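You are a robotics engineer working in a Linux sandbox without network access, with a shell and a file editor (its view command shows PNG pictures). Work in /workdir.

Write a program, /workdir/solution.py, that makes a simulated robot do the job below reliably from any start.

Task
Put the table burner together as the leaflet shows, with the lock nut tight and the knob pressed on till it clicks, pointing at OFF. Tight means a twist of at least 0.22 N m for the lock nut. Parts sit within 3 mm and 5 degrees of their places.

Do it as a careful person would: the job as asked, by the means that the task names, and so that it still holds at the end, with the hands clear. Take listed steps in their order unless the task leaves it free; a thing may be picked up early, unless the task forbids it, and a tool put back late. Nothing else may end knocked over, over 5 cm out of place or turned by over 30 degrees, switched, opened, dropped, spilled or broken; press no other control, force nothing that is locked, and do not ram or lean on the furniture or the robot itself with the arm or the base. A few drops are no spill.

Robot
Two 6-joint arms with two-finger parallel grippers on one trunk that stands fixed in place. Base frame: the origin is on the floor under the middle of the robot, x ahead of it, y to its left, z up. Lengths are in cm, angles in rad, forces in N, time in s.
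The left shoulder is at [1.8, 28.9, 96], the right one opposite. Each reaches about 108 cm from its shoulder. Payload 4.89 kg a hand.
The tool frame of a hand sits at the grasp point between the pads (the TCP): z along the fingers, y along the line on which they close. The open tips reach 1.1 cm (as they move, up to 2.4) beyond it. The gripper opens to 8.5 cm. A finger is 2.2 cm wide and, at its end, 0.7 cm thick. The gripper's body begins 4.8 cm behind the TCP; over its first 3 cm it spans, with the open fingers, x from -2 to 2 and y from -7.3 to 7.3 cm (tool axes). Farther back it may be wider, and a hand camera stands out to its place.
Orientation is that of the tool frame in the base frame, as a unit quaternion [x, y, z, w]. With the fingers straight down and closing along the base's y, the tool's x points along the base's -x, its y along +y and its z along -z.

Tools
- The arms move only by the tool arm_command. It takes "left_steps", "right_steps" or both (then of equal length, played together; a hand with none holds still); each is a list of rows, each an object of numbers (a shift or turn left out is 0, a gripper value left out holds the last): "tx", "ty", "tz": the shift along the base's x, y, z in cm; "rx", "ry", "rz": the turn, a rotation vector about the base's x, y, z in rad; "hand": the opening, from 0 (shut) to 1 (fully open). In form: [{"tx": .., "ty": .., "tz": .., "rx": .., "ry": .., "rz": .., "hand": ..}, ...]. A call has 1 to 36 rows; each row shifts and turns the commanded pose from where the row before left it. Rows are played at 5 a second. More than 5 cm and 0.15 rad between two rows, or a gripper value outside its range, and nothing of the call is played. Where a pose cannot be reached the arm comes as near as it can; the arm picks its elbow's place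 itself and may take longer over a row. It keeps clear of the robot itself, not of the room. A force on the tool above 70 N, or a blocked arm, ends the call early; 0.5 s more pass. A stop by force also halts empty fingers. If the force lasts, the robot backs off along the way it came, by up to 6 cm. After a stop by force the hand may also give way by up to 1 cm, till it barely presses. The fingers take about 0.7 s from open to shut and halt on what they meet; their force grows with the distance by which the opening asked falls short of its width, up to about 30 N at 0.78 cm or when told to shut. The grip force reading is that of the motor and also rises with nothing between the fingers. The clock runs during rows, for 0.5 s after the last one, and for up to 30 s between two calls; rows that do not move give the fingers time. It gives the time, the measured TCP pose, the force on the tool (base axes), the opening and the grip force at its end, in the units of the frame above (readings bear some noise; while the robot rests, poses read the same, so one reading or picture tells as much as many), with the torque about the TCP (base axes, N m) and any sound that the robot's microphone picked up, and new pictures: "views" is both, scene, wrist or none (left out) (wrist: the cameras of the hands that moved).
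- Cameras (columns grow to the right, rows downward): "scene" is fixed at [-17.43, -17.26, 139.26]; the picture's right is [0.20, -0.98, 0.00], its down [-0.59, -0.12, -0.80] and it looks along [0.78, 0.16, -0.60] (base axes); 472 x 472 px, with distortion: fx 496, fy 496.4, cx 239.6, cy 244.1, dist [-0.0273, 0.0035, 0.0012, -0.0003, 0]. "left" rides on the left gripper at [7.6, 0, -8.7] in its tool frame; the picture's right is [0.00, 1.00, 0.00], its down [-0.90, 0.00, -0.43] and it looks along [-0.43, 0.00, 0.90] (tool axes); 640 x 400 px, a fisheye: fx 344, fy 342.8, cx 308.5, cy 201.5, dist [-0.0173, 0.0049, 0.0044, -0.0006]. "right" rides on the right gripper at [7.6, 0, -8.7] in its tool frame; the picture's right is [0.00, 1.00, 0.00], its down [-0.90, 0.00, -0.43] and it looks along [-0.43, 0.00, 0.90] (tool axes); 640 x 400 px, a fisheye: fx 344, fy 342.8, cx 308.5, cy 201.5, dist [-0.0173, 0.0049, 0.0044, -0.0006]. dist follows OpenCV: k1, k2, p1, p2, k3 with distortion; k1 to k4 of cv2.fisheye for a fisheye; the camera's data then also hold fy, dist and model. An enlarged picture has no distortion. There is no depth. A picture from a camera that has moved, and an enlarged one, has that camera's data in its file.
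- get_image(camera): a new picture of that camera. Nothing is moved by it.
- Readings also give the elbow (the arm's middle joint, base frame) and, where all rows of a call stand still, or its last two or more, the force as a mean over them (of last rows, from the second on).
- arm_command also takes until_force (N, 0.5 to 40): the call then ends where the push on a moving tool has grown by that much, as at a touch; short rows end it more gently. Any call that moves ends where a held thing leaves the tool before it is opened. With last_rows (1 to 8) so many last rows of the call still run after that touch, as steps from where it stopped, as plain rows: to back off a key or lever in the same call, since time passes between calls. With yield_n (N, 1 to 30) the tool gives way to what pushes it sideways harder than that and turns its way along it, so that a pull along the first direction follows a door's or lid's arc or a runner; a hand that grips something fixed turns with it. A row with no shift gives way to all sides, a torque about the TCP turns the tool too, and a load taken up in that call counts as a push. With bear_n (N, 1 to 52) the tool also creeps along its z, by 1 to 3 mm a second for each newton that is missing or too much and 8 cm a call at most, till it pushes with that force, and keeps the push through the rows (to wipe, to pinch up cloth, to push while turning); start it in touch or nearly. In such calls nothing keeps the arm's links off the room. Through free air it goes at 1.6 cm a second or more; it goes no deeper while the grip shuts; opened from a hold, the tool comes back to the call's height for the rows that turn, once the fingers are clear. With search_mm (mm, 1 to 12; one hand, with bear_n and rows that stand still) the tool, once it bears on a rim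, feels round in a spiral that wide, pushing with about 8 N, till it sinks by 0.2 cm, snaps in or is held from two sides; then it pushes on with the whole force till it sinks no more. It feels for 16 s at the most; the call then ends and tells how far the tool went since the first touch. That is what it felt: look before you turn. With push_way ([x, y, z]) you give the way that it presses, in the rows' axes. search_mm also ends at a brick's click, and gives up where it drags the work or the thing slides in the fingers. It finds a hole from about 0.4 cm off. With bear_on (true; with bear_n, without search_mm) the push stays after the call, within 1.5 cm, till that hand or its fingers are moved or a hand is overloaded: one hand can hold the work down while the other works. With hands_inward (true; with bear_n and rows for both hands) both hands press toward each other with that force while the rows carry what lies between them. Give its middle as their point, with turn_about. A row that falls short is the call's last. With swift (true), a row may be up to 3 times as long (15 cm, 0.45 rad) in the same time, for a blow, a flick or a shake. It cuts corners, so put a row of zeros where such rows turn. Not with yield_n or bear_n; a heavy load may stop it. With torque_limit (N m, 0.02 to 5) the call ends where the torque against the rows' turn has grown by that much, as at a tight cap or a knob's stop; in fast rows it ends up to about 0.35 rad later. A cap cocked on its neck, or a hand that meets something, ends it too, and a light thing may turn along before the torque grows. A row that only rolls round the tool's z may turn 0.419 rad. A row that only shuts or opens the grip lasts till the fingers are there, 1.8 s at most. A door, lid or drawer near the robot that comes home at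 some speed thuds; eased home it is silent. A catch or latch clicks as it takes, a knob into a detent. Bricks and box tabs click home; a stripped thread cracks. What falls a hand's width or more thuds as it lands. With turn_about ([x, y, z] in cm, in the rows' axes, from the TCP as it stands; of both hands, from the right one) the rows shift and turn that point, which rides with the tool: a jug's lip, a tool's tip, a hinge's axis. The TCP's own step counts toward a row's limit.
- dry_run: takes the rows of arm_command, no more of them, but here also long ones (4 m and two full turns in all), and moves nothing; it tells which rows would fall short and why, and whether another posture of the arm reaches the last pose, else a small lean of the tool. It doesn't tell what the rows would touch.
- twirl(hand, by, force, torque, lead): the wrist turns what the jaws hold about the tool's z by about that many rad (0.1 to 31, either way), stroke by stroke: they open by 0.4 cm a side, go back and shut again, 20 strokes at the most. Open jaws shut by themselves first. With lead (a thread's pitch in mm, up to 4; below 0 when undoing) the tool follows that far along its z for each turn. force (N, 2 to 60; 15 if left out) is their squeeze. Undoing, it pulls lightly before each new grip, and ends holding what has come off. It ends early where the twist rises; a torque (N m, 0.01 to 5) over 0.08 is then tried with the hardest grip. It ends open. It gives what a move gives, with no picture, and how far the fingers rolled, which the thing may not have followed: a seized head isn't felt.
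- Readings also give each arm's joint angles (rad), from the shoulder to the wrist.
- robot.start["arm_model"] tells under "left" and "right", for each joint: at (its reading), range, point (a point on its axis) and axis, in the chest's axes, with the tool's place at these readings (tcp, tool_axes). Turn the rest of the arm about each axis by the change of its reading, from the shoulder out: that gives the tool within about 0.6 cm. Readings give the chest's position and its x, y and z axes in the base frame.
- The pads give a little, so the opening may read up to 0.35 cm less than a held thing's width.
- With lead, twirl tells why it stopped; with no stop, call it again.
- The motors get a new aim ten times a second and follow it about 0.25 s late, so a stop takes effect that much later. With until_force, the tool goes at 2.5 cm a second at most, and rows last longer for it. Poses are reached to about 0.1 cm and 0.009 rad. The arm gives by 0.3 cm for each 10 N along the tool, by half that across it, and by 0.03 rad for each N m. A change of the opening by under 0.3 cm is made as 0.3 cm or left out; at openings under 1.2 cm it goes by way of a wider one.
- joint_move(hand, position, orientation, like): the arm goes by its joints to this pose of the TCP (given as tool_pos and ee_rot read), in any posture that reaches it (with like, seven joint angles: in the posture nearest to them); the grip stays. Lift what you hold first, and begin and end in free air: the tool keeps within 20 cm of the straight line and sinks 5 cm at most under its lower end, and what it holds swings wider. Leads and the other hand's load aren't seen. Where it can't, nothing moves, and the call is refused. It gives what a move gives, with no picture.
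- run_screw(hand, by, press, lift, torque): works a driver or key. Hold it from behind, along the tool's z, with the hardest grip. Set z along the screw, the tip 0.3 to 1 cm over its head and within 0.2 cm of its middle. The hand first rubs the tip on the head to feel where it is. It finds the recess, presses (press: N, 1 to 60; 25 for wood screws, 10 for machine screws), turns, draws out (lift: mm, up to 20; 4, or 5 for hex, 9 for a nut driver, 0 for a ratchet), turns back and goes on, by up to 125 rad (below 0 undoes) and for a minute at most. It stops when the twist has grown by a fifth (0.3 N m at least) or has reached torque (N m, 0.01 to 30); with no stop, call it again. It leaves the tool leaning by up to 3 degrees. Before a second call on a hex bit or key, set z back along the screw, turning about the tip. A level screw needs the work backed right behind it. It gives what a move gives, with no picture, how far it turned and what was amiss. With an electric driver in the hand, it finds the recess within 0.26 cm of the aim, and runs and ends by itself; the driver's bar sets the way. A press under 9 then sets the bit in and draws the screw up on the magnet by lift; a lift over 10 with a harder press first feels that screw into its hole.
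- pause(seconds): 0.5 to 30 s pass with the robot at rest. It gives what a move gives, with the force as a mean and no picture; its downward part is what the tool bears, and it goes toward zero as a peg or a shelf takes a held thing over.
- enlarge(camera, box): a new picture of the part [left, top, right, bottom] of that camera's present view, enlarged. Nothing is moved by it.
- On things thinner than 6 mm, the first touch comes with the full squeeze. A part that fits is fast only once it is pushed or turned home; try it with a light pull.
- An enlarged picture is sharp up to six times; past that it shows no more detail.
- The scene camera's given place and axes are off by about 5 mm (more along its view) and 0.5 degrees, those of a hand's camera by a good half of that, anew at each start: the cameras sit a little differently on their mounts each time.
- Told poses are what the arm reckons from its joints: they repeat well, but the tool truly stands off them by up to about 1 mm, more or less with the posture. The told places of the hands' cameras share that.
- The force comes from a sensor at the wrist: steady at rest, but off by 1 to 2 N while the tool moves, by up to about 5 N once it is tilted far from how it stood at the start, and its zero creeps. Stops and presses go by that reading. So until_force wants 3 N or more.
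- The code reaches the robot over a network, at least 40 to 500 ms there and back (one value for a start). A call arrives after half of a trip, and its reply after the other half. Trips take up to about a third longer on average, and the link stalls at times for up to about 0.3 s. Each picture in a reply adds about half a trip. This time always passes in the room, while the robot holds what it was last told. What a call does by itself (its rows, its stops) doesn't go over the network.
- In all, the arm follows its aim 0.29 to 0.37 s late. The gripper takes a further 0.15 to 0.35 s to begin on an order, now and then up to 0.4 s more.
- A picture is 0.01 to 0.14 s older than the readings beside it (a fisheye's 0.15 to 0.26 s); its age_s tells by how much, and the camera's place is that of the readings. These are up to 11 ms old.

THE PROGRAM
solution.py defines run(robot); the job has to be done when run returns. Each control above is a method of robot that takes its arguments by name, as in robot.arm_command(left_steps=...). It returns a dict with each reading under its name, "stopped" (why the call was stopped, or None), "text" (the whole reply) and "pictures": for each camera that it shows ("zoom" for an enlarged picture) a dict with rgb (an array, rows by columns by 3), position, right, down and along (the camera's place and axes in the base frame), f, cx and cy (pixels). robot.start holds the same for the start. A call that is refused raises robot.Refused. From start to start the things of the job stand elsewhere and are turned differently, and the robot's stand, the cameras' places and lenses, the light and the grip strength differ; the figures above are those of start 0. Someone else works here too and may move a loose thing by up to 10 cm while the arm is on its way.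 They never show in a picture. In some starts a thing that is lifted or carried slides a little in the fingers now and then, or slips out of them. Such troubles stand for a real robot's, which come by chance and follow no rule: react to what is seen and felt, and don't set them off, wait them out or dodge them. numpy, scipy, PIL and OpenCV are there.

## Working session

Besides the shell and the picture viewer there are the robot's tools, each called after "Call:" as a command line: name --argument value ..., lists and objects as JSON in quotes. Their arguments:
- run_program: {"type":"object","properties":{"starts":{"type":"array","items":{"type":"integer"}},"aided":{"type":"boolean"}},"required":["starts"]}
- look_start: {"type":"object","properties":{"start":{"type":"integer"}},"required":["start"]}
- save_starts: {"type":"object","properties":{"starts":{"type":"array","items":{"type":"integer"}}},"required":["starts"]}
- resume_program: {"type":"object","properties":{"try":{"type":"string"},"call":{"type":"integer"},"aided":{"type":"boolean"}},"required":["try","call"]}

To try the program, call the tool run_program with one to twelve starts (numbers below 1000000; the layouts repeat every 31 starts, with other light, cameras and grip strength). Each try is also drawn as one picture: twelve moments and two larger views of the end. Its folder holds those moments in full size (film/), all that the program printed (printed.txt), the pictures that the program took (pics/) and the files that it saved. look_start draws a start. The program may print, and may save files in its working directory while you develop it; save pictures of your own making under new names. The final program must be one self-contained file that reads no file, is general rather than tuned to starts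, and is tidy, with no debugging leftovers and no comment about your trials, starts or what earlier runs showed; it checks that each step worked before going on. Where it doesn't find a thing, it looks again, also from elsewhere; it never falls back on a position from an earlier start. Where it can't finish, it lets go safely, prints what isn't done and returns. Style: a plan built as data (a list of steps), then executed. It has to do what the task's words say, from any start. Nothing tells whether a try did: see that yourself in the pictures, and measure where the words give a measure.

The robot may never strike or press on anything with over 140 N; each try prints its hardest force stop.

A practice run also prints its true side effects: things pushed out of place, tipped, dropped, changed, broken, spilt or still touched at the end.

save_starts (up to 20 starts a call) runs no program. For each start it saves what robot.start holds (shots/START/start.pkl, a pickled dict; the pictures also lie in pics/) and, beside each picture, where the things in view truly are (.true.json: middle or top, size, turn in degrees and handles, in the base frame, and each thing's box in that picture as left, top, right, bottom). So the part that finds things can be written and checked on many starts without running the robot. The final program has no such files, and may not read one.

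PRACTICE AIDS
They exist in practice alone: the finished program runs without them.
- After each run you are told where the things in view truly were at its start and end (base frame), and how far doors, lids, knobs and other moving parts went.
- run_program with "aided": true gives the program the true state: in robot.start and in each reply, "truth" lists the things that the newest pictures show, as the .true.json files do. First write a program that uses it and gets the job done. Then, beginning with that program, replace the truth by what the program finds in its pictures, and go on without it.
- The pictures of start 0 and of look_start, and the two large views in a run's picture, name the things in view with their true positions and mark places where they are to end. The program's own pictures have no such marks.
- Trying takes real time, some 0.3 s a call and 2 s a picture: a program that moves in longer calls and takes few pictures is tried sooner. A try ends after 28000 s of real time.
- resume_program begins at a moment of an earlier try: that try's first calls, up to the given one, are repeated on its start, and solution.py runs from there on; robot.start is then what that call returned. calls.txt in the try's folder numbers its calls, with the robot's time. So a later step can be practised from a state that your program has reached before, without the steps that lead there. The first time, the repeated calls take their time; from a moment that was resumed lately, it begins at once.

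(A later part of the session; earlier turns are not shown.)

View /workdir/runs/016_start12/film.png

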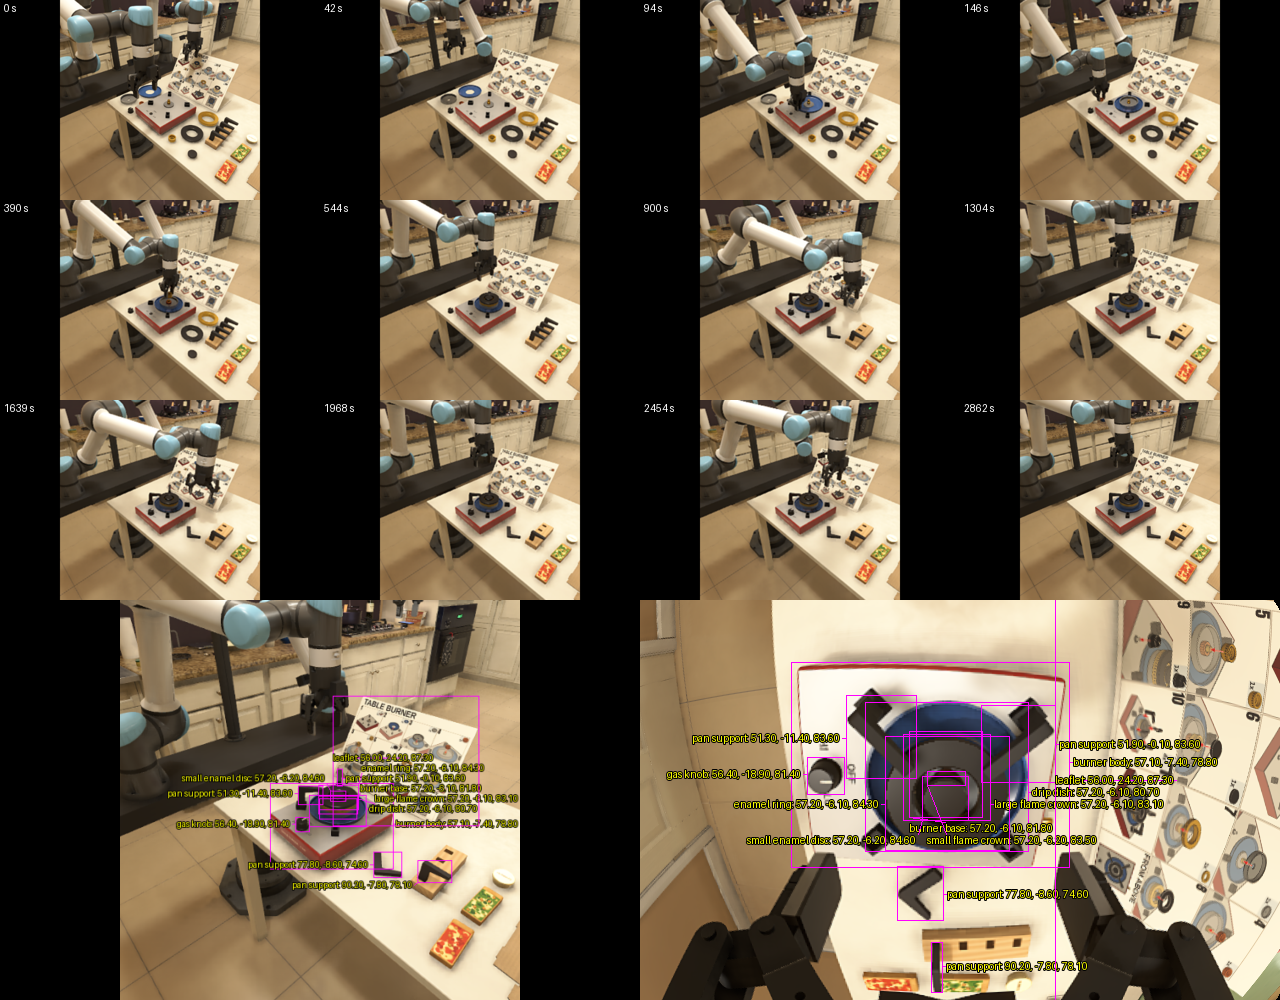

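View /workdir/runs/016_start30/film.png

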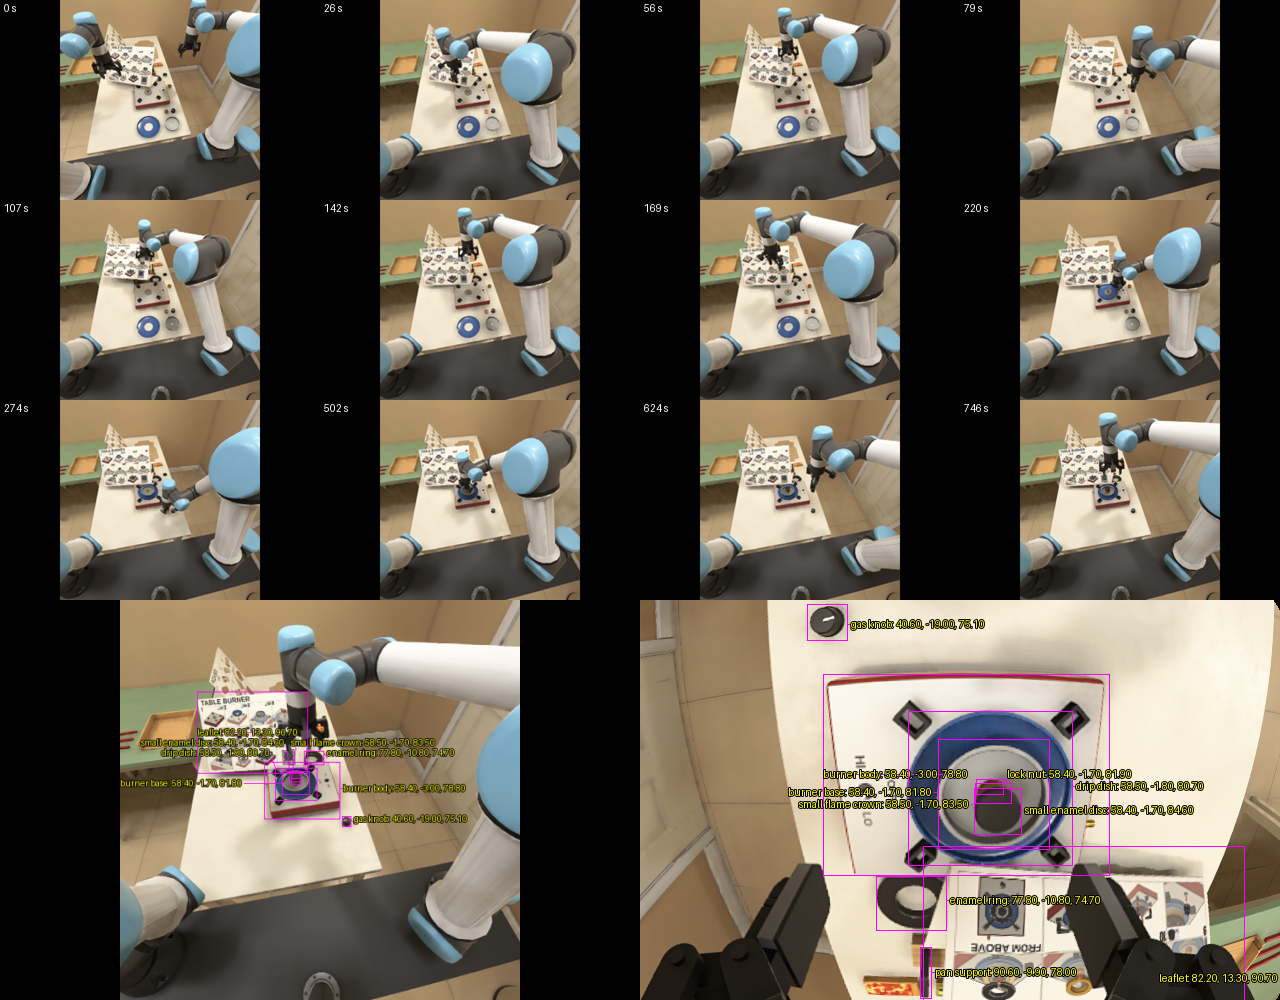

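```bash
cd /workdir && awk '/STEP 10/{f=1} f' runs/016_start12/log.txt | cut -c1-260 | head -150
```

```text
[259 678s] ==== STEP 10 pan support
[260 684s]     arm_command 16  [2.61] [87.12, -3.3, 86.23] F [-0.1, -0.2, -0.7] M [0.03, -0.01, -0.01] w 2.64 0.00 
[261 684s] track pan support at [87.66 -3.52 74.44] lean 2.9 head 2.0 change [ 0.1   0.07 -0.05  1.06  0.14  1.1 ] match 0.93 colour 1.00 0.8s ('TRUE', [90.1, -3.4, 78.1], [74.3, 82.0], -178.0, 3)
[262 686s]     arm_command 3   [87.76, -3.58, 83.72] F [-0.3, -0.1, -0.2] M [0.01, -0.04, -0.03] w 2.64 0.00 
[263 688s]     arm_command 5 {'until_force': 5.0}  [88.15, -3.42, 81.79] F [-0.2, 0.2, 0.2] M [-0.03, -0.03, -0.01] w 2.64 0.00 
[264 690s]     arm_command 2  [0.0] [88.15, -3.45, 81.8] F [-0.2, -0.8, 0.1] M [-0.08, -0.07, -0.02] w 1.20 28.80 
[265 692s]     arm_command 7   [88.12, -3.47, 84.76] F [-0.3, -0.3, -2.6] M [0.04, -0.05, 0.01] w 1.20 29.20 
[266 692s] track pan support at [87.62 -3.58 77.4 ] lean 3.5 head 2.4 change [ 0.   -0.04 -0.   -1.79  0.04  0.45] match 0.42 colour 0.77 0.7s ('TRUE', [90.2, -3.4, 78.5], [74.5, 82.5], -178.0, 5)
[266 692s] track pan support at [87.6  -3.56 76.25] lean 5.7 head 0.3 change [ 0.05 -0.03 -1.15 -0.4   2.6  -1.69] match 0.77 colour 0.77 0.4s ('TRUE', [90.2, -3.4, 78.5], [74.5, 82.5], -178.0, 5)
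[267 698s]     arm_command 23   [68.83, 0.33, 91.79] F [0.0, -0.4, -0.7] M [0.05, 0.03, 0.0] w 0.00 21.80 stopped in row 18 (right hand): the held thing left the tool; the commanded pose is now the measured one
[267 698s] TROUBLE a move was stopped in row 18 (right hand): the held thing left the tool; the commanded pose is now the measured one
[268 699s]     arm_command 4   [69.19, 1.12, 94.69] F [0.3, -0.4, -1.1] M [0.01, 0.08, -0.02] w 0.00 22.00 
[269 705s]     arm_command 19  [8.53] [61.37, -1.25, 98.14] F [0.6, -0.1, 0.2] M [0.01, 0.1, 0.02] w 8.52 0.00 
[270 705s] search pan support [([78.0, -6.4, 74.2], 89, 0.95), ([79.2, -7.8, 76.6], 88, 0.68), ([60.9, -0.9, 83.5], 157, 0.65), ([63.5, -0.4, 83.5], 103, 0.64), ([77.7, -6.6, 74.6], 92, 0.62)] 97.6s
[271 705s] track pan support at [76.14 -1.45 74.52] lean 89.5 head 0.7 change [-0.23  0.41 -0.1   0.23 -0.04 -2.89] match 0.85 colour 1.00 0.9s ('TRUE', [78.5, -5.2, 74.6], [74.0, 75.2], -179.0, 90)
[272 705s] track pan support at [84.07 -8.07 75.08] lean 91.1 head 96.0 change [ 0.19  0.05 -0.01  0.23 -3.5   0.07] match 0.52 colour 1.00 1.0s ('TRUE', [78.5, -5.2, 74.6], [74.0, 75.2], -179.0, 90)
[273 705s] track pan support at [60.26 -1.69 89.41] lean 157.7 head -38.1 change [-0.56  0.03 -0.68  2.08  2.04  0.39] match 0.36 colour 1.00 0.9s ('TRUE', [51.9, -0.1, 83.6], [79.8, 87.5], 131.0, 3)
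[274 705s] track pan support at [66.84  3.5  83.09] lean 102.7 head -145.1 change [ 0.02  0.14 -0.   -3.38  0.74  3.02] match 0.44 colour 0.77 0.9s ('TRUE', [51.9, -0.1, 83.6], [79.8, 87.5], 131.0, 3)
[275 705s] track pan support at [83.56 -9.25 72.9 ] lean 88.4 head 81.6 change [ 0.35  2.25 -1.21  3.82 -0.95  0.35] match 0.33 colour 1.00 0.9s ('TRUE', [78.5, -5.2, 74.6], [74.0, 75.2], -179.0, 90)
[276 705s] track pan support at [56.61  1.83 81.17] lean 61.8 head 160.0 change [-1.11 -0.04 -0.54  0.14 -0.73 -0.54] match 0.34 colour 0.85 1.0s ('TRUE', [51.9, -0.1, 83.6], [79.8, 87.5], 131.0, 3)
[277 745s]     arm_command 13  [8.53] [76.75, -9.38, 88.29] F [-0.4, 0.0, 0.3] M [-0.03, -0.03, 0.02] w 8.52 0.00 
[278 745s] track pan support at [76.12 -1.43 74.44] lean 90.0 head 0.8 change [-0.01 -0.09 -0.03  0.45  0.14  5.33] match 0.76 colour 1.00 0.9s ('TRUE', [78.5, -5.2, 74.6], [74.0, 75.2], -179.0, 90)
[279 750s]     arm_command 13  [2.8] [79.39, -8.13, 81.05] F [-0.7, 0.1, 0.3] M [-0.03, -0.12, -0.01] w 2.76 0.10 
[280 750s] track pan support at [76.18 -1.54 74.35] lean 90.6 head 1.2 change [ 0.05 -0.09  0.12  0.55  0.38 -3.06] match 0.81 colour 1.00 0.8s ('TRUE', [78.5, -5.2, 74.6], [74.0, 75.2], -179.0, 90)
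[281 752s]     arm_command 3   [79.76, -8.22, 78.15] F [-0.1, 0.0, 0.2] M [-0.04, -0.02, 0.02] w 2.76 0.00 
[282 754s]     arm_command 5 {'until_force': 5.0}  [79.77, -8.18, 76.37] F [-0.2, -0.3, 3.3] M [-0.02, 0.03, 0.01] w 2.76 0.40 
[283 756s]     arm_command 2  [0.0] [79.81, -8.22, 76.42] F [1.3, -1.8, 4.3] M [-0.02, 0.02, 0.0] w 1.44 28.50 
[284 758s]     arm_command 7   [79.76, -8.2, 79.23] F [-0.6, -0.3, -1.6] M [0.01, -0.1, -0.02] w 1.44 28.90 
[285 758s] track pan support at [75.99 -1.65 77.22] lean 90.9 head 2.0 change [-0.14  0.04  0.13  0.26  0.8  -0.02] match 0.74 colour 1.00 0.8s ('TRUE', [78.4, -5.2, 77.4], [76.8, 78.0], -178.0, 90)
[285 758s] track pan support at [75.98 -1.65 77.34] lean 92.0 head 2.0 change [-0.15  0.16  0.13  1.31  0.82  0.29] match 0.76 colour 1.00 0.5s ('TRUE', [78.4, -5.2, 77.4], [76.8, 78.0], -178.0, 90)
[286 762s]     arm_command 10   [80.63, -10.09, 79.76] F [-0.4, 0.0, -1.3] M [-0.01, -0.12, 0.01] w 1.44 28.40 
[287 766s]     arm_command 15 {'until_force': 4.0}  [80.7, -10.09, 76.45] F [-0.1, 0.2, 0.2] M [-0.03, -0.03, 0.01] w 1.44 28.60 stopped in row 15 (right hand): the force on the tool changed by as much as was asked; the commanded pose now lies on the row's lin
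[288 767s]     arm_command 2  [2.8] [80.7, -10.09, 76.45] F [-0.2, -0.1, 0.4] M [0.0, -0.01, 0.02] w 2.76 0.10 
[289 769s]     arm_command 6   [80.72, -10.02, 80.42] F [0.2, -0.2, -0.6] M [0.01, 0.03, 0.0] w 2.76 0.10 
[290 772s]     arm_command 10  [8.53] [71.52, -10.04, 98.16] F [0.4, 0.3, -0.3] M [-0.06, 0.04, 0.01] w 8.47 0.00 
[291 772s] search pan support [([89.3, -7.9, 79.9], 96, 0.92), ([88.3, -8.0, 80.4], 107, 0.91), ([87.4, -8.1, 82.9], 114, 0.86), ([86.8, -8.0, 79.1], 96, 0.86), ([87.4, -8.0, 81.0], 118, 0.85)] 58.7s
[292 772s] track pan support at [94.04 -7.71 81.95] lean 92.7 head 13.6 change [ 0.04 -0.09 -0.03 -0.21 -2.95  0.02] match 0.77 colour 1.00 0.8s ('TRUE', [90.2, -7.8, 78.1], [74.3, 82.0], -178.0, 3)
[293 772s] track pan support at [93.25 -7.68 82.87] lean 108.9 head 5.8 change [ 0.69 -0.16 -0.56 -0.49  2.26 -0.43] match 0.74 colour 1.00 0.8s ('TRUE', [90.2, -7.8, 78.1], [74.3, 82.0], -178.0, 3)
[294 772s] track pan support at [93.19 -7.68 81.46] lean 107.3 head -176.4 change [-2.14  0.1   0.25  0.64  7.19  1.19] match 0.67 colour 1.00 0.9s ('TRUE', [90.2, -7.8, 78.1], [74.3, 82.0], -178.0, 3)
[295 772s] track pan support at [82.51 -8.26 80.15] lean 90.8 head 120.3 change [ 1.06  0.08  0.48 -0.55 -5.22  1.62] match 0.67 colour 1.00 0.8s ('TRUE', [90.2, -7.8, 78.1], [74.3, 82.0], -178.0, 3)
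[296 772s] track pan support at [92.27 -7.75 83.89] lean 120.9 head 4.8 change [ 1.32 -0.13 -0.75 -0.16  3.02 -0.29] match 0.66 colour 1.00 0.8s ('TRUE', [90.2, -7.8, 78.1], [74.3, 82.0], -178.0, 3)
[297 772s] track pan support at [82.38 -8.27 80.39] lean 87.9 head 46.6 change [ 1.22  0.07  0.66 -0.54 -7.53  1.73] match 0.65 colour 1.00 0.9s ('TRUE', [90.2, -7.8, 78.1], [74.3, 82.0], -178.0, 3)
[298 811s]     arm_command 13  [8.53] [88.18, -10.9, 94.03] F [-0.5, 0.4, 0.6] M [-0.08, -0.05, 0.0] w 8.47 0.00 
[299 811s] track pan support at [94.32 -7.92 80.91] lean 86.7 head -115.9 change [ 1.04  0.23 -0.22 -0.78 -5.97  6.75] match 0.46 colour 0.00 0.9s ('TRUE', [90.2, -7.8, 78.1], [74.3, 82.0], -178.0, 3)
[300 814s]     arm_command 7  [8.53] [88.03, -10.73, 93.68] F [-0.2, -0.7, -0.3] M [0.08, -0.01, 0.0] w 8.47 0.10 
[301 814s] track pan support at [93.34 -8.09 82.57] lean 108.1 head 18.9 change [ 0.29  0.41  0.03  4.02 -0.54 -4.26] match 0.27 colour 0.75 0.8s ('TRUE', [90.2, -7.8, 78.1], [74.3, 82.0], -178.0, 3)
[302 818s]     arm_command 7  [8.53] [76.33, -14.99, 95.35] F [0.0, -0.5, 0.1] M [0.04, 0.02, -0.01] w 8.47 0.00 
[303 818s] search pan support [([91.2, -10.2, 83.2], 53, 0.18), ([69.7, -2.9, 84.2], 90, 0.08), ([68.7, -2.0, 82.7], 89, 0.06), ([67.7, 0.8, 82.6], 90, 0.0), ([90.9, -10.0, 84.2], 90, 0.0)] 83.3s
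[304 853s]     arm_command 22  [8.53] [76.34, -4.94, 95.41] F [0.2, -0.1, 0.2] M [-0.01, 0.03, 0.01] w 8.47 0.00 
[305 853s] search pan support [([69.1, -15.9, 84.3], 89, 0.12), ([68.6, -17.5, 82.5], 90, 0.09), ([67.7, -20.4, 82.6], 90, 0.0), ([90.9, -10.0, 84.3], 90, 0.0), ([67.3, -22.0, 79.7], 90, 0.0)] 88.2s
[306 886s]     arm_command 13  [8.53] [52.07, -5.96, 103.94] F [0.1, 0.1, -0.4] M [-0.05, 0.02, 0.02] w 8.47 0.00 
[307 886s] track body at [57.23 -6.17 80.  ] lean 0.0 head -3.5 change [-0.05 -0.05 -0.    0.   -0.   -0.01] match 0.88 colour 1.00 1.1s ('TRUE', [57.1, -7.4, 78.8], [74.0, 83.6], -4.0, 0)
[308 890s]     arm_command 10  [8.53] [29.96, -7.07, 102.98] F [0.1, 0.3, 0.1] M [-0.06, 0.02, 0.02] w 8.47 0.10 
[309 890s] search block [([20.0, 12.1, 75.2], 0, 0.27), ([19.9, 16.4, 75.2], 0, 0.22), ([20.0, 14.8, 75.2], 0, 0.22)] 1.0s
[310 895s]     arm_command 16  [8.53] [71.9, -5.98, 101.01] F [0.2, -0.6, -0.4] M [0.09, 0.05, 0.0] w 8.47 0.10 
[311 895s] search block [([88.6, -1.3, 75.2], 0, 0.95), ([88.6, 0.1, 75.2], 0, 0.85), ([88.5, 1.6, 75.2], 0, 0.84)] 1.4s
[312 895s] track block at [87.62 -1.25 73.99] lean 0.0 head 1.9 change [ 0.09  0.05  0.01  0.    0.   -0.04] match 0.96 colour 1.00 0.8s ('TRUE', [88.6, -1.3, 75.2], [74.0, 76.4], 2.0, 0)
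[313 900s]     arm_command 7  [8.53] [80.38, -1.24, 92.41] F [-0.6, 0.1, 0.0] M [-0.06, -0.04, -0.03] w 8.47 0.00 
[314 900s] track pan support at [86.21  5.07 74.34] lean 2.7 head 1.9 change [-1.08 -0.24 -0.2   0.68 -0.44 -0.04] match 0.39 colour 0.00 0.6s ('TRUE', [90.2, -7.8, 78.1], [74.3, 82.0], -178.0, 3)
[314 900s] track pan support at [87.47  0.77 74.49] lean 3.3 head -0.4 change [ 0.02 -0.18 -0.    1.28  0.11 -2.29] match 0.24 colour 0.00 0.4s ('TRUE', [90.2, -7.8, 78.1], [74.3, 82.0], -178.0, 3)
[314 900s] track pan support at [87.92 -3.45 74.57] lean 3.1 head -3.6 change [ 0.33 -0.01  0.1   1.36 -0.12 -5.5 ] match 0.38 colour 0.08 0.4s ('TRUE', [90.2, -7.8, 78.1], [74.3, 82.0], -178.0, 3)
[314 900s] track pan support at [87.74 -7.98 74.41] lean 3.3 head 1.2 change [ 0.   -0.13 -0.08  0.01  0.32 -0.76] match 0.87 colour 0.77 0.4s ('TRUE', [90.2, -7.8, 78.1], [74.3, 82.0], -178.0, 3)
[315 905s]     arm_command 13  [8.53] [52.01, -5.99, 104.02] F [1.0, 0.1, -0.5] M [-0.01, 0.15, -0.01] w 8.47 0.10 
[316 905s] search pan support [([73.4, 15.6, 78.8], 120, 0.0), ([73.8, 16.0, 78.8], 120, 0.0), ([73.8, 16.0, 78.2], 90, 0.0), ([67.0, -22.0, 84.8], 120, 0.0), ([73.8, -24.8, 78.8], 120, 0.0)] 261.9s
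[317 938s]     arm_command 10  [8.53] [30.03, -7.03, 103.01] F [0.4, -0.7, -0.2] M [0.1, 0.08, 0.01] w 8.47 0.00 
[318 938s] search pan support [([42.8, -13.6, 78.4], 80, 0.65), ([42.8, -10.9, 78.9], 39, 0.64), ([43.7, -10.5, 77.3], 120, 0.58), ([48.0, -6.2, 83.4], 97, 0.55), ([43.9, -14.7, 76.5], 99, 0.45)] 188.0s
[319 938s] track pan support at [ 42.13 -18.64  78.58] lean 76.6 head 24.4 change [-0.09  0.54  0.18  4.7  -0.87  2.36] match 0.55 colour 0.92 0.8s ('TRUE', [51.3, -11.4, 83.6], [79.8, 87.5], -139.0, 3)
[320 938s] track pan support at [ 46.35 -10.59  75.03] lean 39.4 head 99.7 change [-0.   -1.03  0.01 -0.76 -0.05  0.33] match 0.62 colour 0.00 0.9s ('TRUE', [51.3, -11.4, 83.6], [79.8, 87.5], -139.0, 3)
[321 938s] track pan support at [41.61 -7.24 79.95] lean 124.4 head 55.8 change [ 0.69 -0.51  0.35  0.21  5.67 -0.01] match 0.54 colour 1.00 0.8s ('TRUE', [51.3, -11.4, 83.6], [79.8, 87.5], -139.0, 3)
[322 938s] track pan support at [ 48.9  -11.7   83.04] lean 93.3 head 175.8 change [ 0.24  0.02 -0.53 -3.25  2.19 -2.7 ] match 0.47 colour 0.00 0.9s ('TRUE', [51.3, -11.4, 83.6], [79.8, 87.5], -139.0, 3)
[323 938s] track pan support at [ 42.36 -19.19  78.27] lean 97.7 head -19.4 change [0.06 0.49 0.12 5.06 1.5  1.46] match 0.60 colour 1.00 0.9s ('TRUE', [51.3, -11.4, 83.6], [79.8, 87.5], -139.0, 3)
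[324 977s]     arm_command 13  [8.53] [42.88, -17.62, 90.22] F [0.2, 0.8, 0.3] M [-0.14, 0.06, 0.02] w 8.47 0.20 
[325 977s] track pan support at [ 43.36 -19.22  78.47] lean 97.7 head -15.8 change [ 0.38 -0.94  0.08 -2.65 -1.8  -1.41] match 0.10 colour 0.22 0.6s ('TRUE', [51.3, -11.4, 83.6], [79.8, 87.5], -139.0, 3)
[326 981s]     arm_command 13  [8.53] [71.99, -5.99, 101.05] F [-0.3, 0.6, 0.0] M [-0.1, -0.03, -0.01] w 8.47 0.10 
[327 981s] search pan support [([89.2, -7.6, 84.1], 90, 0.88), ([88.9, -7.6, 83.7], 98, 0.77), ([91.1, -7.9, 78.4], 58, 0.66), ([93.2, -7.9, 78.9], 78, 0.66), ([92.5, -8.0, 78.2], 91, 0.66)] 164.3s
[328 981s] track pan support at [95.05 -7.57 81.7 ] lean 89.3 head 86.6 change [-0.84  0.01 -0.9  -0.22  0.64 -0.03] match 0.56 colour 1.00 0.9s ('TRUE', [90.2, -7.8, 78.1], [74.3, 82.0], -178.0, 3)
[329 981s] track pan support at [94.71 -7.51 82.12] lean 93.0 head 121.2 change [-0.77  0.04 -0.61  0.33  4.95  0.73] match 0.37 colour 1.00 0.9s ('TRUE', [90.2, -7.8, 78.1], [74.3, 82.0], -178.0, 3)
[330 981s] track pan support at [86.41 -7.94 76.81] lean 56.3 head -2.7 change [ 0.43 -0.03  0.06 -1.18 -1.53  0.79] match 0.80 colour 0.00 0.8s ('TRUE', [90.2, -7.8, 78.1], [74.3, 82.0], -178.0, 3)
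[331 981s] track pan support at [98.02 -7.9  76.05] lean 77.2 head 20.3 change [-0.19  0.04 -0.38  0.32  0.51  0.09] match 0.74 colour 0.00 0.9s ('TRUE', [90.2, -7.8, 78.1], [74.3, 82.0], -178.0, 3)
[332 981s] track pan support at [87.66 -7.92 80.13] lean 93.5 head -158.3 change [-0.27  0.01  0.04 -1.01  2.63  1.83] match 0.51 colour 0.00 0.8s ('TRUE', [90.2, -7.8, 78.1], [74.3, 82.0], -178.0, 3)
[333 981s] track pan support at [96.67 -8.01 75.37] lean 68.3 head 12.7 change [-0.21  0.02 -0.45  0.25  0.84  0.12] match 0.80 colour 0.00 0.6s ('TRUE', [90.2, -7.8, 78.1], [74.3, 82.0], -178.0, 3)
[334 1020s]     arm_command 10  [8.53] [70.06, -20.01, 101.93] F [0.2, 0.3, 0.1] M [-0.06, 0.06, 0.01] w 8.47 0.20 
[335 1020s] search pan support [([88.1, -9.4, 83.9], 156, 0.82), ([90.0, -9.2, 84.1], 78, 0.7), ([89.0, -8.6, 81.4], 81, 0.68), ([96.1, -5.4, 76.6], 51, 0.59), ([96.2, -6.7, 77.8], 119, 0.57)] 184.3s
[336 1020s] track pan support at [ 87.37 -11.36  88.69] lean 155.4 head 9.0 change [ 0.12 -0.12 -0.08 -1.19 -3.95 -1.29] match 0.53 colour 1.00 0.9s ('TRUE', [90.2, -7.8, 78.1], [74.3, 82.0], -178.0, 3)
[337 1020s] track pan support at [94.14 -8.05 82.08] lean 79.9 head -58.5 change [0.21 0.17 0.38 4.47 0.45 5.47] match 0.56 colour 0.92 0.9s ('TRUE', [90.2, -7.8, 78.1], [74.3, 82.0], -178.0, 3)
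[338 1020s] track pan support at [92.72 -8.64 83.97] lean 93.7 head 50.0 change [-1.53  0.23  1.64  4.77 12.9   2.97] match 0.50 colour 1.00 0.8s ('TRUE', [90.2, -7.8, 78.1], [74.3, 82.0], -178.0, 3)
[339 1020s] track pan support at [101.18  -4.9   74.52] lean 53.5 head 148.9 change [-0.24  0.19 -0.26  2.92  4.29  0.45] match 0.47 colour 0.00 0.7s ('TRUE', [90.2, -7.8, 78.1], [74.3, 82.0], -178.0, 3)
[340 1020s] track pan support at [95.4  -9.06 78.68] lean 118.4 head 177.0 change [  1.22  -0.86   2.43  -3.15   2.12 -11.6 ] match 0.67 colour 0.33 0.9s ('TRUE', [90.2, -7.8, 78.1], [74.3, 82.0], -178.0, 3)
[341 1020s] track pan support at [102.21  -4.81  75.65] lean 97.6 head -140.9 change [  0.48   0.15  -0.4   -0.24 -13.19  13.05] match 0.44 colour 0.50 0.7s ('TRUE', [90.2, -7.8, 78.1], [74.3, 82.0], -178.0, 3)
[342 1059s]     arm_command 13  [8.53] [41.96, -18.07, 102.07] F [0.3, 0.2, 0.1] M [-0.04, 0.04, -0.02] w 8.47 0.10 
[343 1059s] search pan support [([49.9, -12.7, 85.3], 102, 0.86), ([49.1, -13.5, 88.8], 103, 0.82), ([49.6, -13.1, 89.4], 88, 0.77), ([58.0, 8.5, 77.9], 65, 0.47), ([64.3, -12.7, 84.3], 180, 0.0)] 225.0s
[344 1059s] track pan support at [54.25 -8.77 86.79] lean 100.9 head 48.0 change [ 1.36 -0.07 -1.15  0.11 -1.26 -0.39] match 0.71 colour 0.00 0.8s ('TRUE', [51.3, -11.4, 83.6], [79.8, 87.5], -139.0, 3)
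[345 1059s] track pan support at [54.6  -8.3  85.38] lean 105.5 head -131.1 change [-3.46  0.15 -1.73  0.9  -2.77 -0.1 ] match 0.77 colour 0.00 0.9s ('TRUE', [51.3, -11.4, 83.6], [79.8, 87.5], -139.0, 3)
[346 1059s] track pan support at [54.17 -8.83 86.31] lean 89.4 head -25.0 change [-1.33  0.06 -1.45  0.05 -1.23 -0.22] match 0.62 colour 1.00 0.8s ('TRUE', [51.3, -11.4, 83.6], [79.8, 87.5], -139.0, 3)
[347 1059s] track pan support at [62.28  8.31 75.14] lean 65.6 head -95.2 change [-0.    0.11  0.    0.17 -0.02  0.18] match 0.91 colour 1.00 0.7s ('TRUE', [51.9, -0.1, 83.6], [79.8, 87.5], 131.0, 3)
[348 1096s]     arm_command 13  [8.53] [54.94, 5.91, 91.92] F [0.5, 0.2, 0.3] M [-0.05, 0.07, -0.01] w 8.47 0.20 
[349 1096s] track pan support at [62.04  7.92 75.01] lean 65.0 head -98.6 change [ 0.28 -0.38  0.02 -0.5   0.38 -7.05] match 0.12 colour 0.15 0.9s ('TRUE', [51.9, -0.1, 83.6], [79.8, 87.5], 131.0, 3)
[350 1100s]     arm_command 10  [8.53] [47.42, -11.56, 101.87] F [0.0, 0.2, 0.1] M [-0.05, -0.01, -0.01] w 8.47 0.00 
[351 1100s] track pan support at [53.86 -9.11 86.21] lean 86.8 head 27.7 change [-0.11 -0.01  0.42 -0.3   2.57  0.7 ] match 0.32 colour 0.43 0.9s ('TRUE', [51.3, -11.4, 83.6], [79.8, 87.5], -139.0, 3)
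[352 1104s]     arm_command 10  [8.53] [61.99, 4.01, 103.98] F [-0.3, 0.6, -0.1] M [-0.09, -0.07, 0.0] w 8.47 0.00 
[353 1104s] search pan support [([78.2, -10.3, 74.1], 90, 0.96), ([58.5, -16.7, 85.7], 89, 0.18), ([58.0, -16.6, 84.2], 90, 0.17), ([58.0, -16.6, 85.5], 30, 0.12), ([58.6, -17.5, 85.3], 60, 0.06)] 255.3s
[354 1104s] track pan support at [73.93 -7.49 74.26] lean 90.0 head 40.0 change [ 0.08  0.13  0.   -0.04 -0.1   1.2 ] match 0.76 colour 1.00 0.9s ('TRUE', [77.8, -8.6, 74.6], [74.0, 75.2], -140.0, 90)
[355 1138s]     arm_command 13  [8.53] [75.35, -11.34, 88.25] F [0.3, 0.8, -0.3] M [-0.13, 0.04, 0.02] w 8.47 0.10 
[356 1138s] track pan support at [73.82 -7.24 74.24] lean 88.5 head 39.4 change [ 0.08 -0.03 -0.26 -1.59 -0.61 -2.46] match 0.78 colour 1.00 1.0s ('TRUE', [77.8, -8.6, 74.6], [74.0, 75.2], -140.0, 90)
[356 1138s] TROUBLE it lies where the hand can't take it
[357 1141s]     arm_command 4   [75.32, -11.34, 91.28] F [0.6, 0.6, -0.4] M [-0.11, 0.11, -0.02] w 8.47 0.00 
[358 1143s]     arm_command 7  [8.53] [71.56, -9.98, 98.06] F [0.7, 0.9, -0.4] M [-0.15, 0.1, -0.03] w 8.47 0.00 
[359 1143s] search pan support [([78.3, -10.1, 73.9], 86, 0.91), ([88.8, -8.0, 83.7], 90, 0.81), ([88.2, -8.0, 80.8], 129, 0.81), ([88.5, -8.0, 80.3], 91, 0.79), ([87.0, -8.0, 79.8], 123, 0.78)] 58.2s
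[360 1143s] track pan support at [74.13 -7.32 73.46] lean 88.4 head 39.7 change [ 0.13 -0.16  0.15  2.45  0.91  1.16] match 0.76 colour 1.00 0.9s ('TRUE', [77.8, -8.6, 74.6], [74.0, 75.2], -140.0, 90)
[361 1143s] track pan support at [93.67 -7.68 82.17] lean 89.8 head -79.6 change [ 0.06  0.15  0.03  0.94 -0.25  1.84] match 0.67 colour 1.00 0.6s ('TRUE', [90.2, -7.8, 78.1], [74.3, 82.0], -178.0, 3)
[362 1143s] track pan support at [86.58 -8.01 84.  ] lean 130.3 head -179.9 change [ 0.1   0.07  1.67 -0.05  1.73  1.3 ] match 0.52 colour 0.00 0.8s ('TRUE', [90.2, -7.8, 78.1], [74.3, 82.0], -178.0, 3)
[363 1143s] track pan support at [93.81 -7.72 82.11] lean 93.6 head 9.9 change [-0.1  -0.03 -0.45  0.37  2.76 -0.4 ] match 0.77 colour 1.00 0.8s ('TRUE', [90.2, -7.8, 78.1], [74.3, 82.0], -178.0, 3)
[364 1143s] track pan support at [84.08 -8.14 83.51] lean 125.2 head -177.0 change [0.11 0.08 0.39 0.33 1.93 0.21] match 0.53 colour 1.00 0.7s ('TRUE', [90.2, -7.8, 78.1], [74.3, 82.0], -178.0, 3)
[365 1143s] track pan support at [84.31 -8.1  80.58] lean 92.4 head 175.3 change [ 0.67  0.1   0.65  0.29  4.64 -0.32] match 0.65 colour 0.00 0.6s ('TRUE', [90.2, -7.8, 78.1], [74.3, 82.0], -178.0, 3)
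[366 1182s]     arm_command 13  [8.53] [87.91, -10.89, 94.11] F [0.2, 0.1, 0.0] M [-0.04, 0.05, 0.0] w 8.47 0.10 
[367 1182s] track pan support at [93.06 -8.17 81.89] lean 91.7 head 59.5 change [ 0.17  0.42  0.78  1.96 -1.76 -2.37] match 0.37 colour 0.42 0.5s ('TRUE', [90.2, -7.8, 78.1], [74.3, 82.0], -178.0, 3)
[368 1185s]     arm_command 7  [8.53] [77.44, -13.06, 87.48] F [0.7, -0.1, -0.1] M [0.03, 0.11, 0.01] w 8.47 0.00 
[369 1185s] track pan support at [73.72 -7.16 74.15] lean 89.6 head 39.8 change [-0.23  0.69 -0.37  1.27  0.15 -0.17] match 0.80 colour 1.00 0.7s ('TRUE', [77.8, -8.6, 74.6], [74.0, 75.2], -140.0, 90)
[369 1185s] TROUBLE it lies where the hand can't take it
[370 1188s]     arm_command 4   [77.44, -13.05, 90.43] F [0.2, 0.2, -0.4] M [-0.04, 0.03, 0.0] w 8.47 0.00 
[371 1191s]     arm_command 13  [8.53] [71.52, -9.98, 98.09] F [0.8, -0.1, 0.3] M [0.02, 0.13, 0.01] w 8.47 0.10 
[372 1191s] search pan support [([88.0, -8.0, 81.2], 89, 0.87), ([87.6, -8.0, 80.8], 121, 0.85), ([86.4, -8.0, 79.9], 89, 0.84), ([88.4, -7.9, 80.8], 127, 0.83), ([86.0, -8.1, 79.0], 103, 0.83)] 51.3s
[373 1191s] track pan support at [93.87 -7.72 82.07] lean 94.1 head 8.8 change [ 0.57 -0.09 -0.91  0.08  5.33 -0.08] match 0.78 colour 1.00 0.7s ('TRUE', [90.2, -7.8, 78.1], [74.3, 82.0], -178.0, 3)
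[374 1191s] track pan support at [92.   -7.78 84.18] lean 126.8 head 4.5 change [ 0.9  -0.11 -0.65  0.01  6.25 -0.47] match 0.66 colour 1.00 0.8s ('TRUE', [90.2, -7.8, 78.1], [74.3, 82.0], -178.0, 3)
[375 1191s] track pan support at [82.4  -8.27 80.32] lean 87.9 head 45.0 change [ 1.14  0.07  0.86 -0.15 -0.82  1.81] match 0.65 colour 1.00 0.5s ('TRUE', [90.2, -7.8, 78.1], [74.3, 82.0], -178.0, 3)
[376 1191s] track pan support at [86.5  -8.   84.05] lean 128.5 head 179.8 change [ 0.15  0.08  1.47 -0.02  1.62  0.87] match 0.50 colour 1.00 0.7s ('TRUE', [90.2, -7.8, 78.1], [74.3, 82.0], -178.0, 3)
[377 1191s] track pan support at [82.07 -8.35 81.24] lean 104.8 head -179.1 change [ 0.37  0.03  0.54 -0.82  1.57  0.92] match 0.63 colour 1.00 0.8s ('TRUE', [90.2, -7.8, 78.1], [74.3, 82.0], -178.0, 3)
[378 1191s] track pan support at [93.68 -7.66 80.91] lean 100.8 head -174.5 change [ -1.57   0.1   -1.08   0.99 -13.27   1.57] match 0.67 colour 1.00 0.7s ('TRUE', [90.2, -7.8, 78.1], [74.3, 82.0], -178.0, 3)
[379 1230s]     arm_command 13  [8.53] [87.92, -10.86, 94.03] F [0.2, 0.2, 0.1] M [-0.03, 0.03, -0.01] w 8.47 0.10 
[380 1230s] track pan support at [93.09 -8.02 81.18] lean 92.6 head -66.1 change [ 0.83  0.28  0.85  2.25 -1.57  6.32] match 0.44 colour 0.14 0.8s ('TRUE', [90.2, -7.8, 78.1], [74.3, 82.0], -178.0, 3)
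[381 1233s]     arm_command 7  [8.53] [87.6, -10.88, 95.5] F [0.7, 0.4, -0.3] M [-0.08, 0.07, -0.02] w 8.47 0.10 
[382 1233s] track pan support at [93.65 -7.87 81.39] lean 100.2 head -169.4 change [ 0.48 -0.21 -0.06  0.38  0.61 -0.88] match 0.37 colour 0.14 0.6s ('TRUE', [90.2, -7.8, 78.1], [74.3, 82.0], -178.0, 3)
[383 1236s]     arm_command 7  [8.53] [76.25, -15.01, 95.42] F [0.2, 0.5, 0.5] M [-0.07, 0.04, 0.0] w 8.47 0.10 
[384 1236s] search pan support [([69.1, -3.1, 84.2], 90, 0.09), ([67.7, 0.4, 82.6], 90, 0.0), ([90.9, -10.0, 84.2], 90, 0.0), ([68.1, -0.8, 82.6], 90, 0.0), ([68.1, -0.8, 82.5], 180, 0.0)] 79.5s
[385 1271s]     arm_command 22  [8.53] [76.3, -4.93, 95.37] F [0.4, 0.5, 1.0] M [-0.05, 0.05, 0.0] w 8.47 0.00 
[386 1271s] search pan support [([68.1, -17.8, 82.8], 89, 0.08), ([68.3, -16.1, 84.4], 89, 0.07), ([67.7, -20.4, 82.6], 90, 0.0), ([90.9, -10.0, 84.3], 90, 0.0), ([68.1, -19.2, 82.6], 90, 0.0)] 92.0s
[387 1304s]     arm_command 13  [8.53] [52.02, -5.96, 104.02] F [0.5, 0.8, -0.1] M [-0.13, 0.08, 0.01] w 8.47 0.00 
[388 1304s] track body at [57.25 -6.17 80.  ] lean 0.0 head -3.5 change [-0.03 -0.05  0.   -0.   -0.   -0.  ] match 0.87 colour 1.00 0.9s ('TRUE', [57.1, -7.4, 78.8], [74.0, 83.6], -4.0, 0)
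[389 1308s]     arm_command 10  [8.53] [29.99, -7.05, 103.03] F [0.7, 0.6, 0.4] M [-0.09, 0.09, 0.0] w 8.47 0.10 
[390 1308s] search block [([19.7, 12.0, 75.2], 0, 0.36), ([19.7, 22.8, 75.3], 0, 0.34), ([19.7, 20.4, 75.2], 0, 0.3)] 0.7s
[391 1313s]     arm_command 16  [8.53] [71.9, -5.97, 100.95] F [0.4, 0.1, 0.7] M [-0.03, 0.05, 0.0] w 8.47 0.10 
[392 1313s] search block [([88.7, -1.3, 75.2], 0, 0.96), ([88.6, 1.4, 75.2], 0, 0.88), ([88.6, 0.1, 75.2], 0, 0.88)] 1.1s
[393 1313s] track block at [87.63 -1.25 73.99] lean 0.0 head 1.9 change [0.08 0.09 0.02 0.   0.   0.03] match 0.96 colour 1.00 0.7s ('TRUE', [88.6, -1.3, 75.2], [74.0, 76.4], 2.0, 0)
[394 1317s]     arm_command 7  [8.53] [80.37, -1.16, 92.43] F [0.0, 0.4, -0.2] M [-0.08, 0.04, 0.0] w 8.47 0.20 
[395 1317s] track pan support at [87.32  5.27 74.49] lean 3.1 head 1.3 change [ 0.01 -0.08 -0.    0.34  0.09 -0.58] match 0.23 colour 0.00 0.6s ('TRUE', [90.2, -7.8, 78.1], [74.3, 82.0], -178.0, 3)
[395 1317s] track pan support at [87.42  0.79 74.47] lean 3.5 head -0.3 change [-0.04 -0.15 -0.02  1.56  0.13 -2.24] match 0.25 colour 0.00 0.4s ('TRUE', [90.2, -7.8, 78.1], [74.3, 82.0], -178.0, 3)
[395 1317s] track pan support at [87.89 -3.5  74.57] lean 3.1 head -2.3 change [ 0.29 -0.06  0.1   1.35 -0.19 -4.24] match 0.35 colour 0.00 0.4s ('TRUE', [90.2, -7.8, 78.1], [74.3, 82.0], -178.0, 3)
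[395 1317s] track pan support at [87.73 -7.96 74.4 ] lean 3.3 head 1.2 change [-0.02 -0.11 -0.09  0.12  0.34 -0.75] match 0.87 colour 1.00 0.4s ('TRUE', [90.2, -7.8, 78.1], [74.3, 82.0], -178.0, 3)
[396 1322s]     arm_command 13  [8.53] [52.05, -6.1, 104.02] F [0.6, 0.6, 0.2] M [-0.08, 0.1, 0.04] w 8.47 0.10 
[397 1322s] search pan support [([73.0, 15.6, 78.8], 120, 0.0), ([73.8, 16.0, 78.8], 120, 0.0), ([67.8, -22.4, 84.9], 20, 0.0), ([73.8, -24.4, 78.8], 120, 0.0), ([73.4, 16.0, 78.2], 90, 0.0)] 211.3s
```

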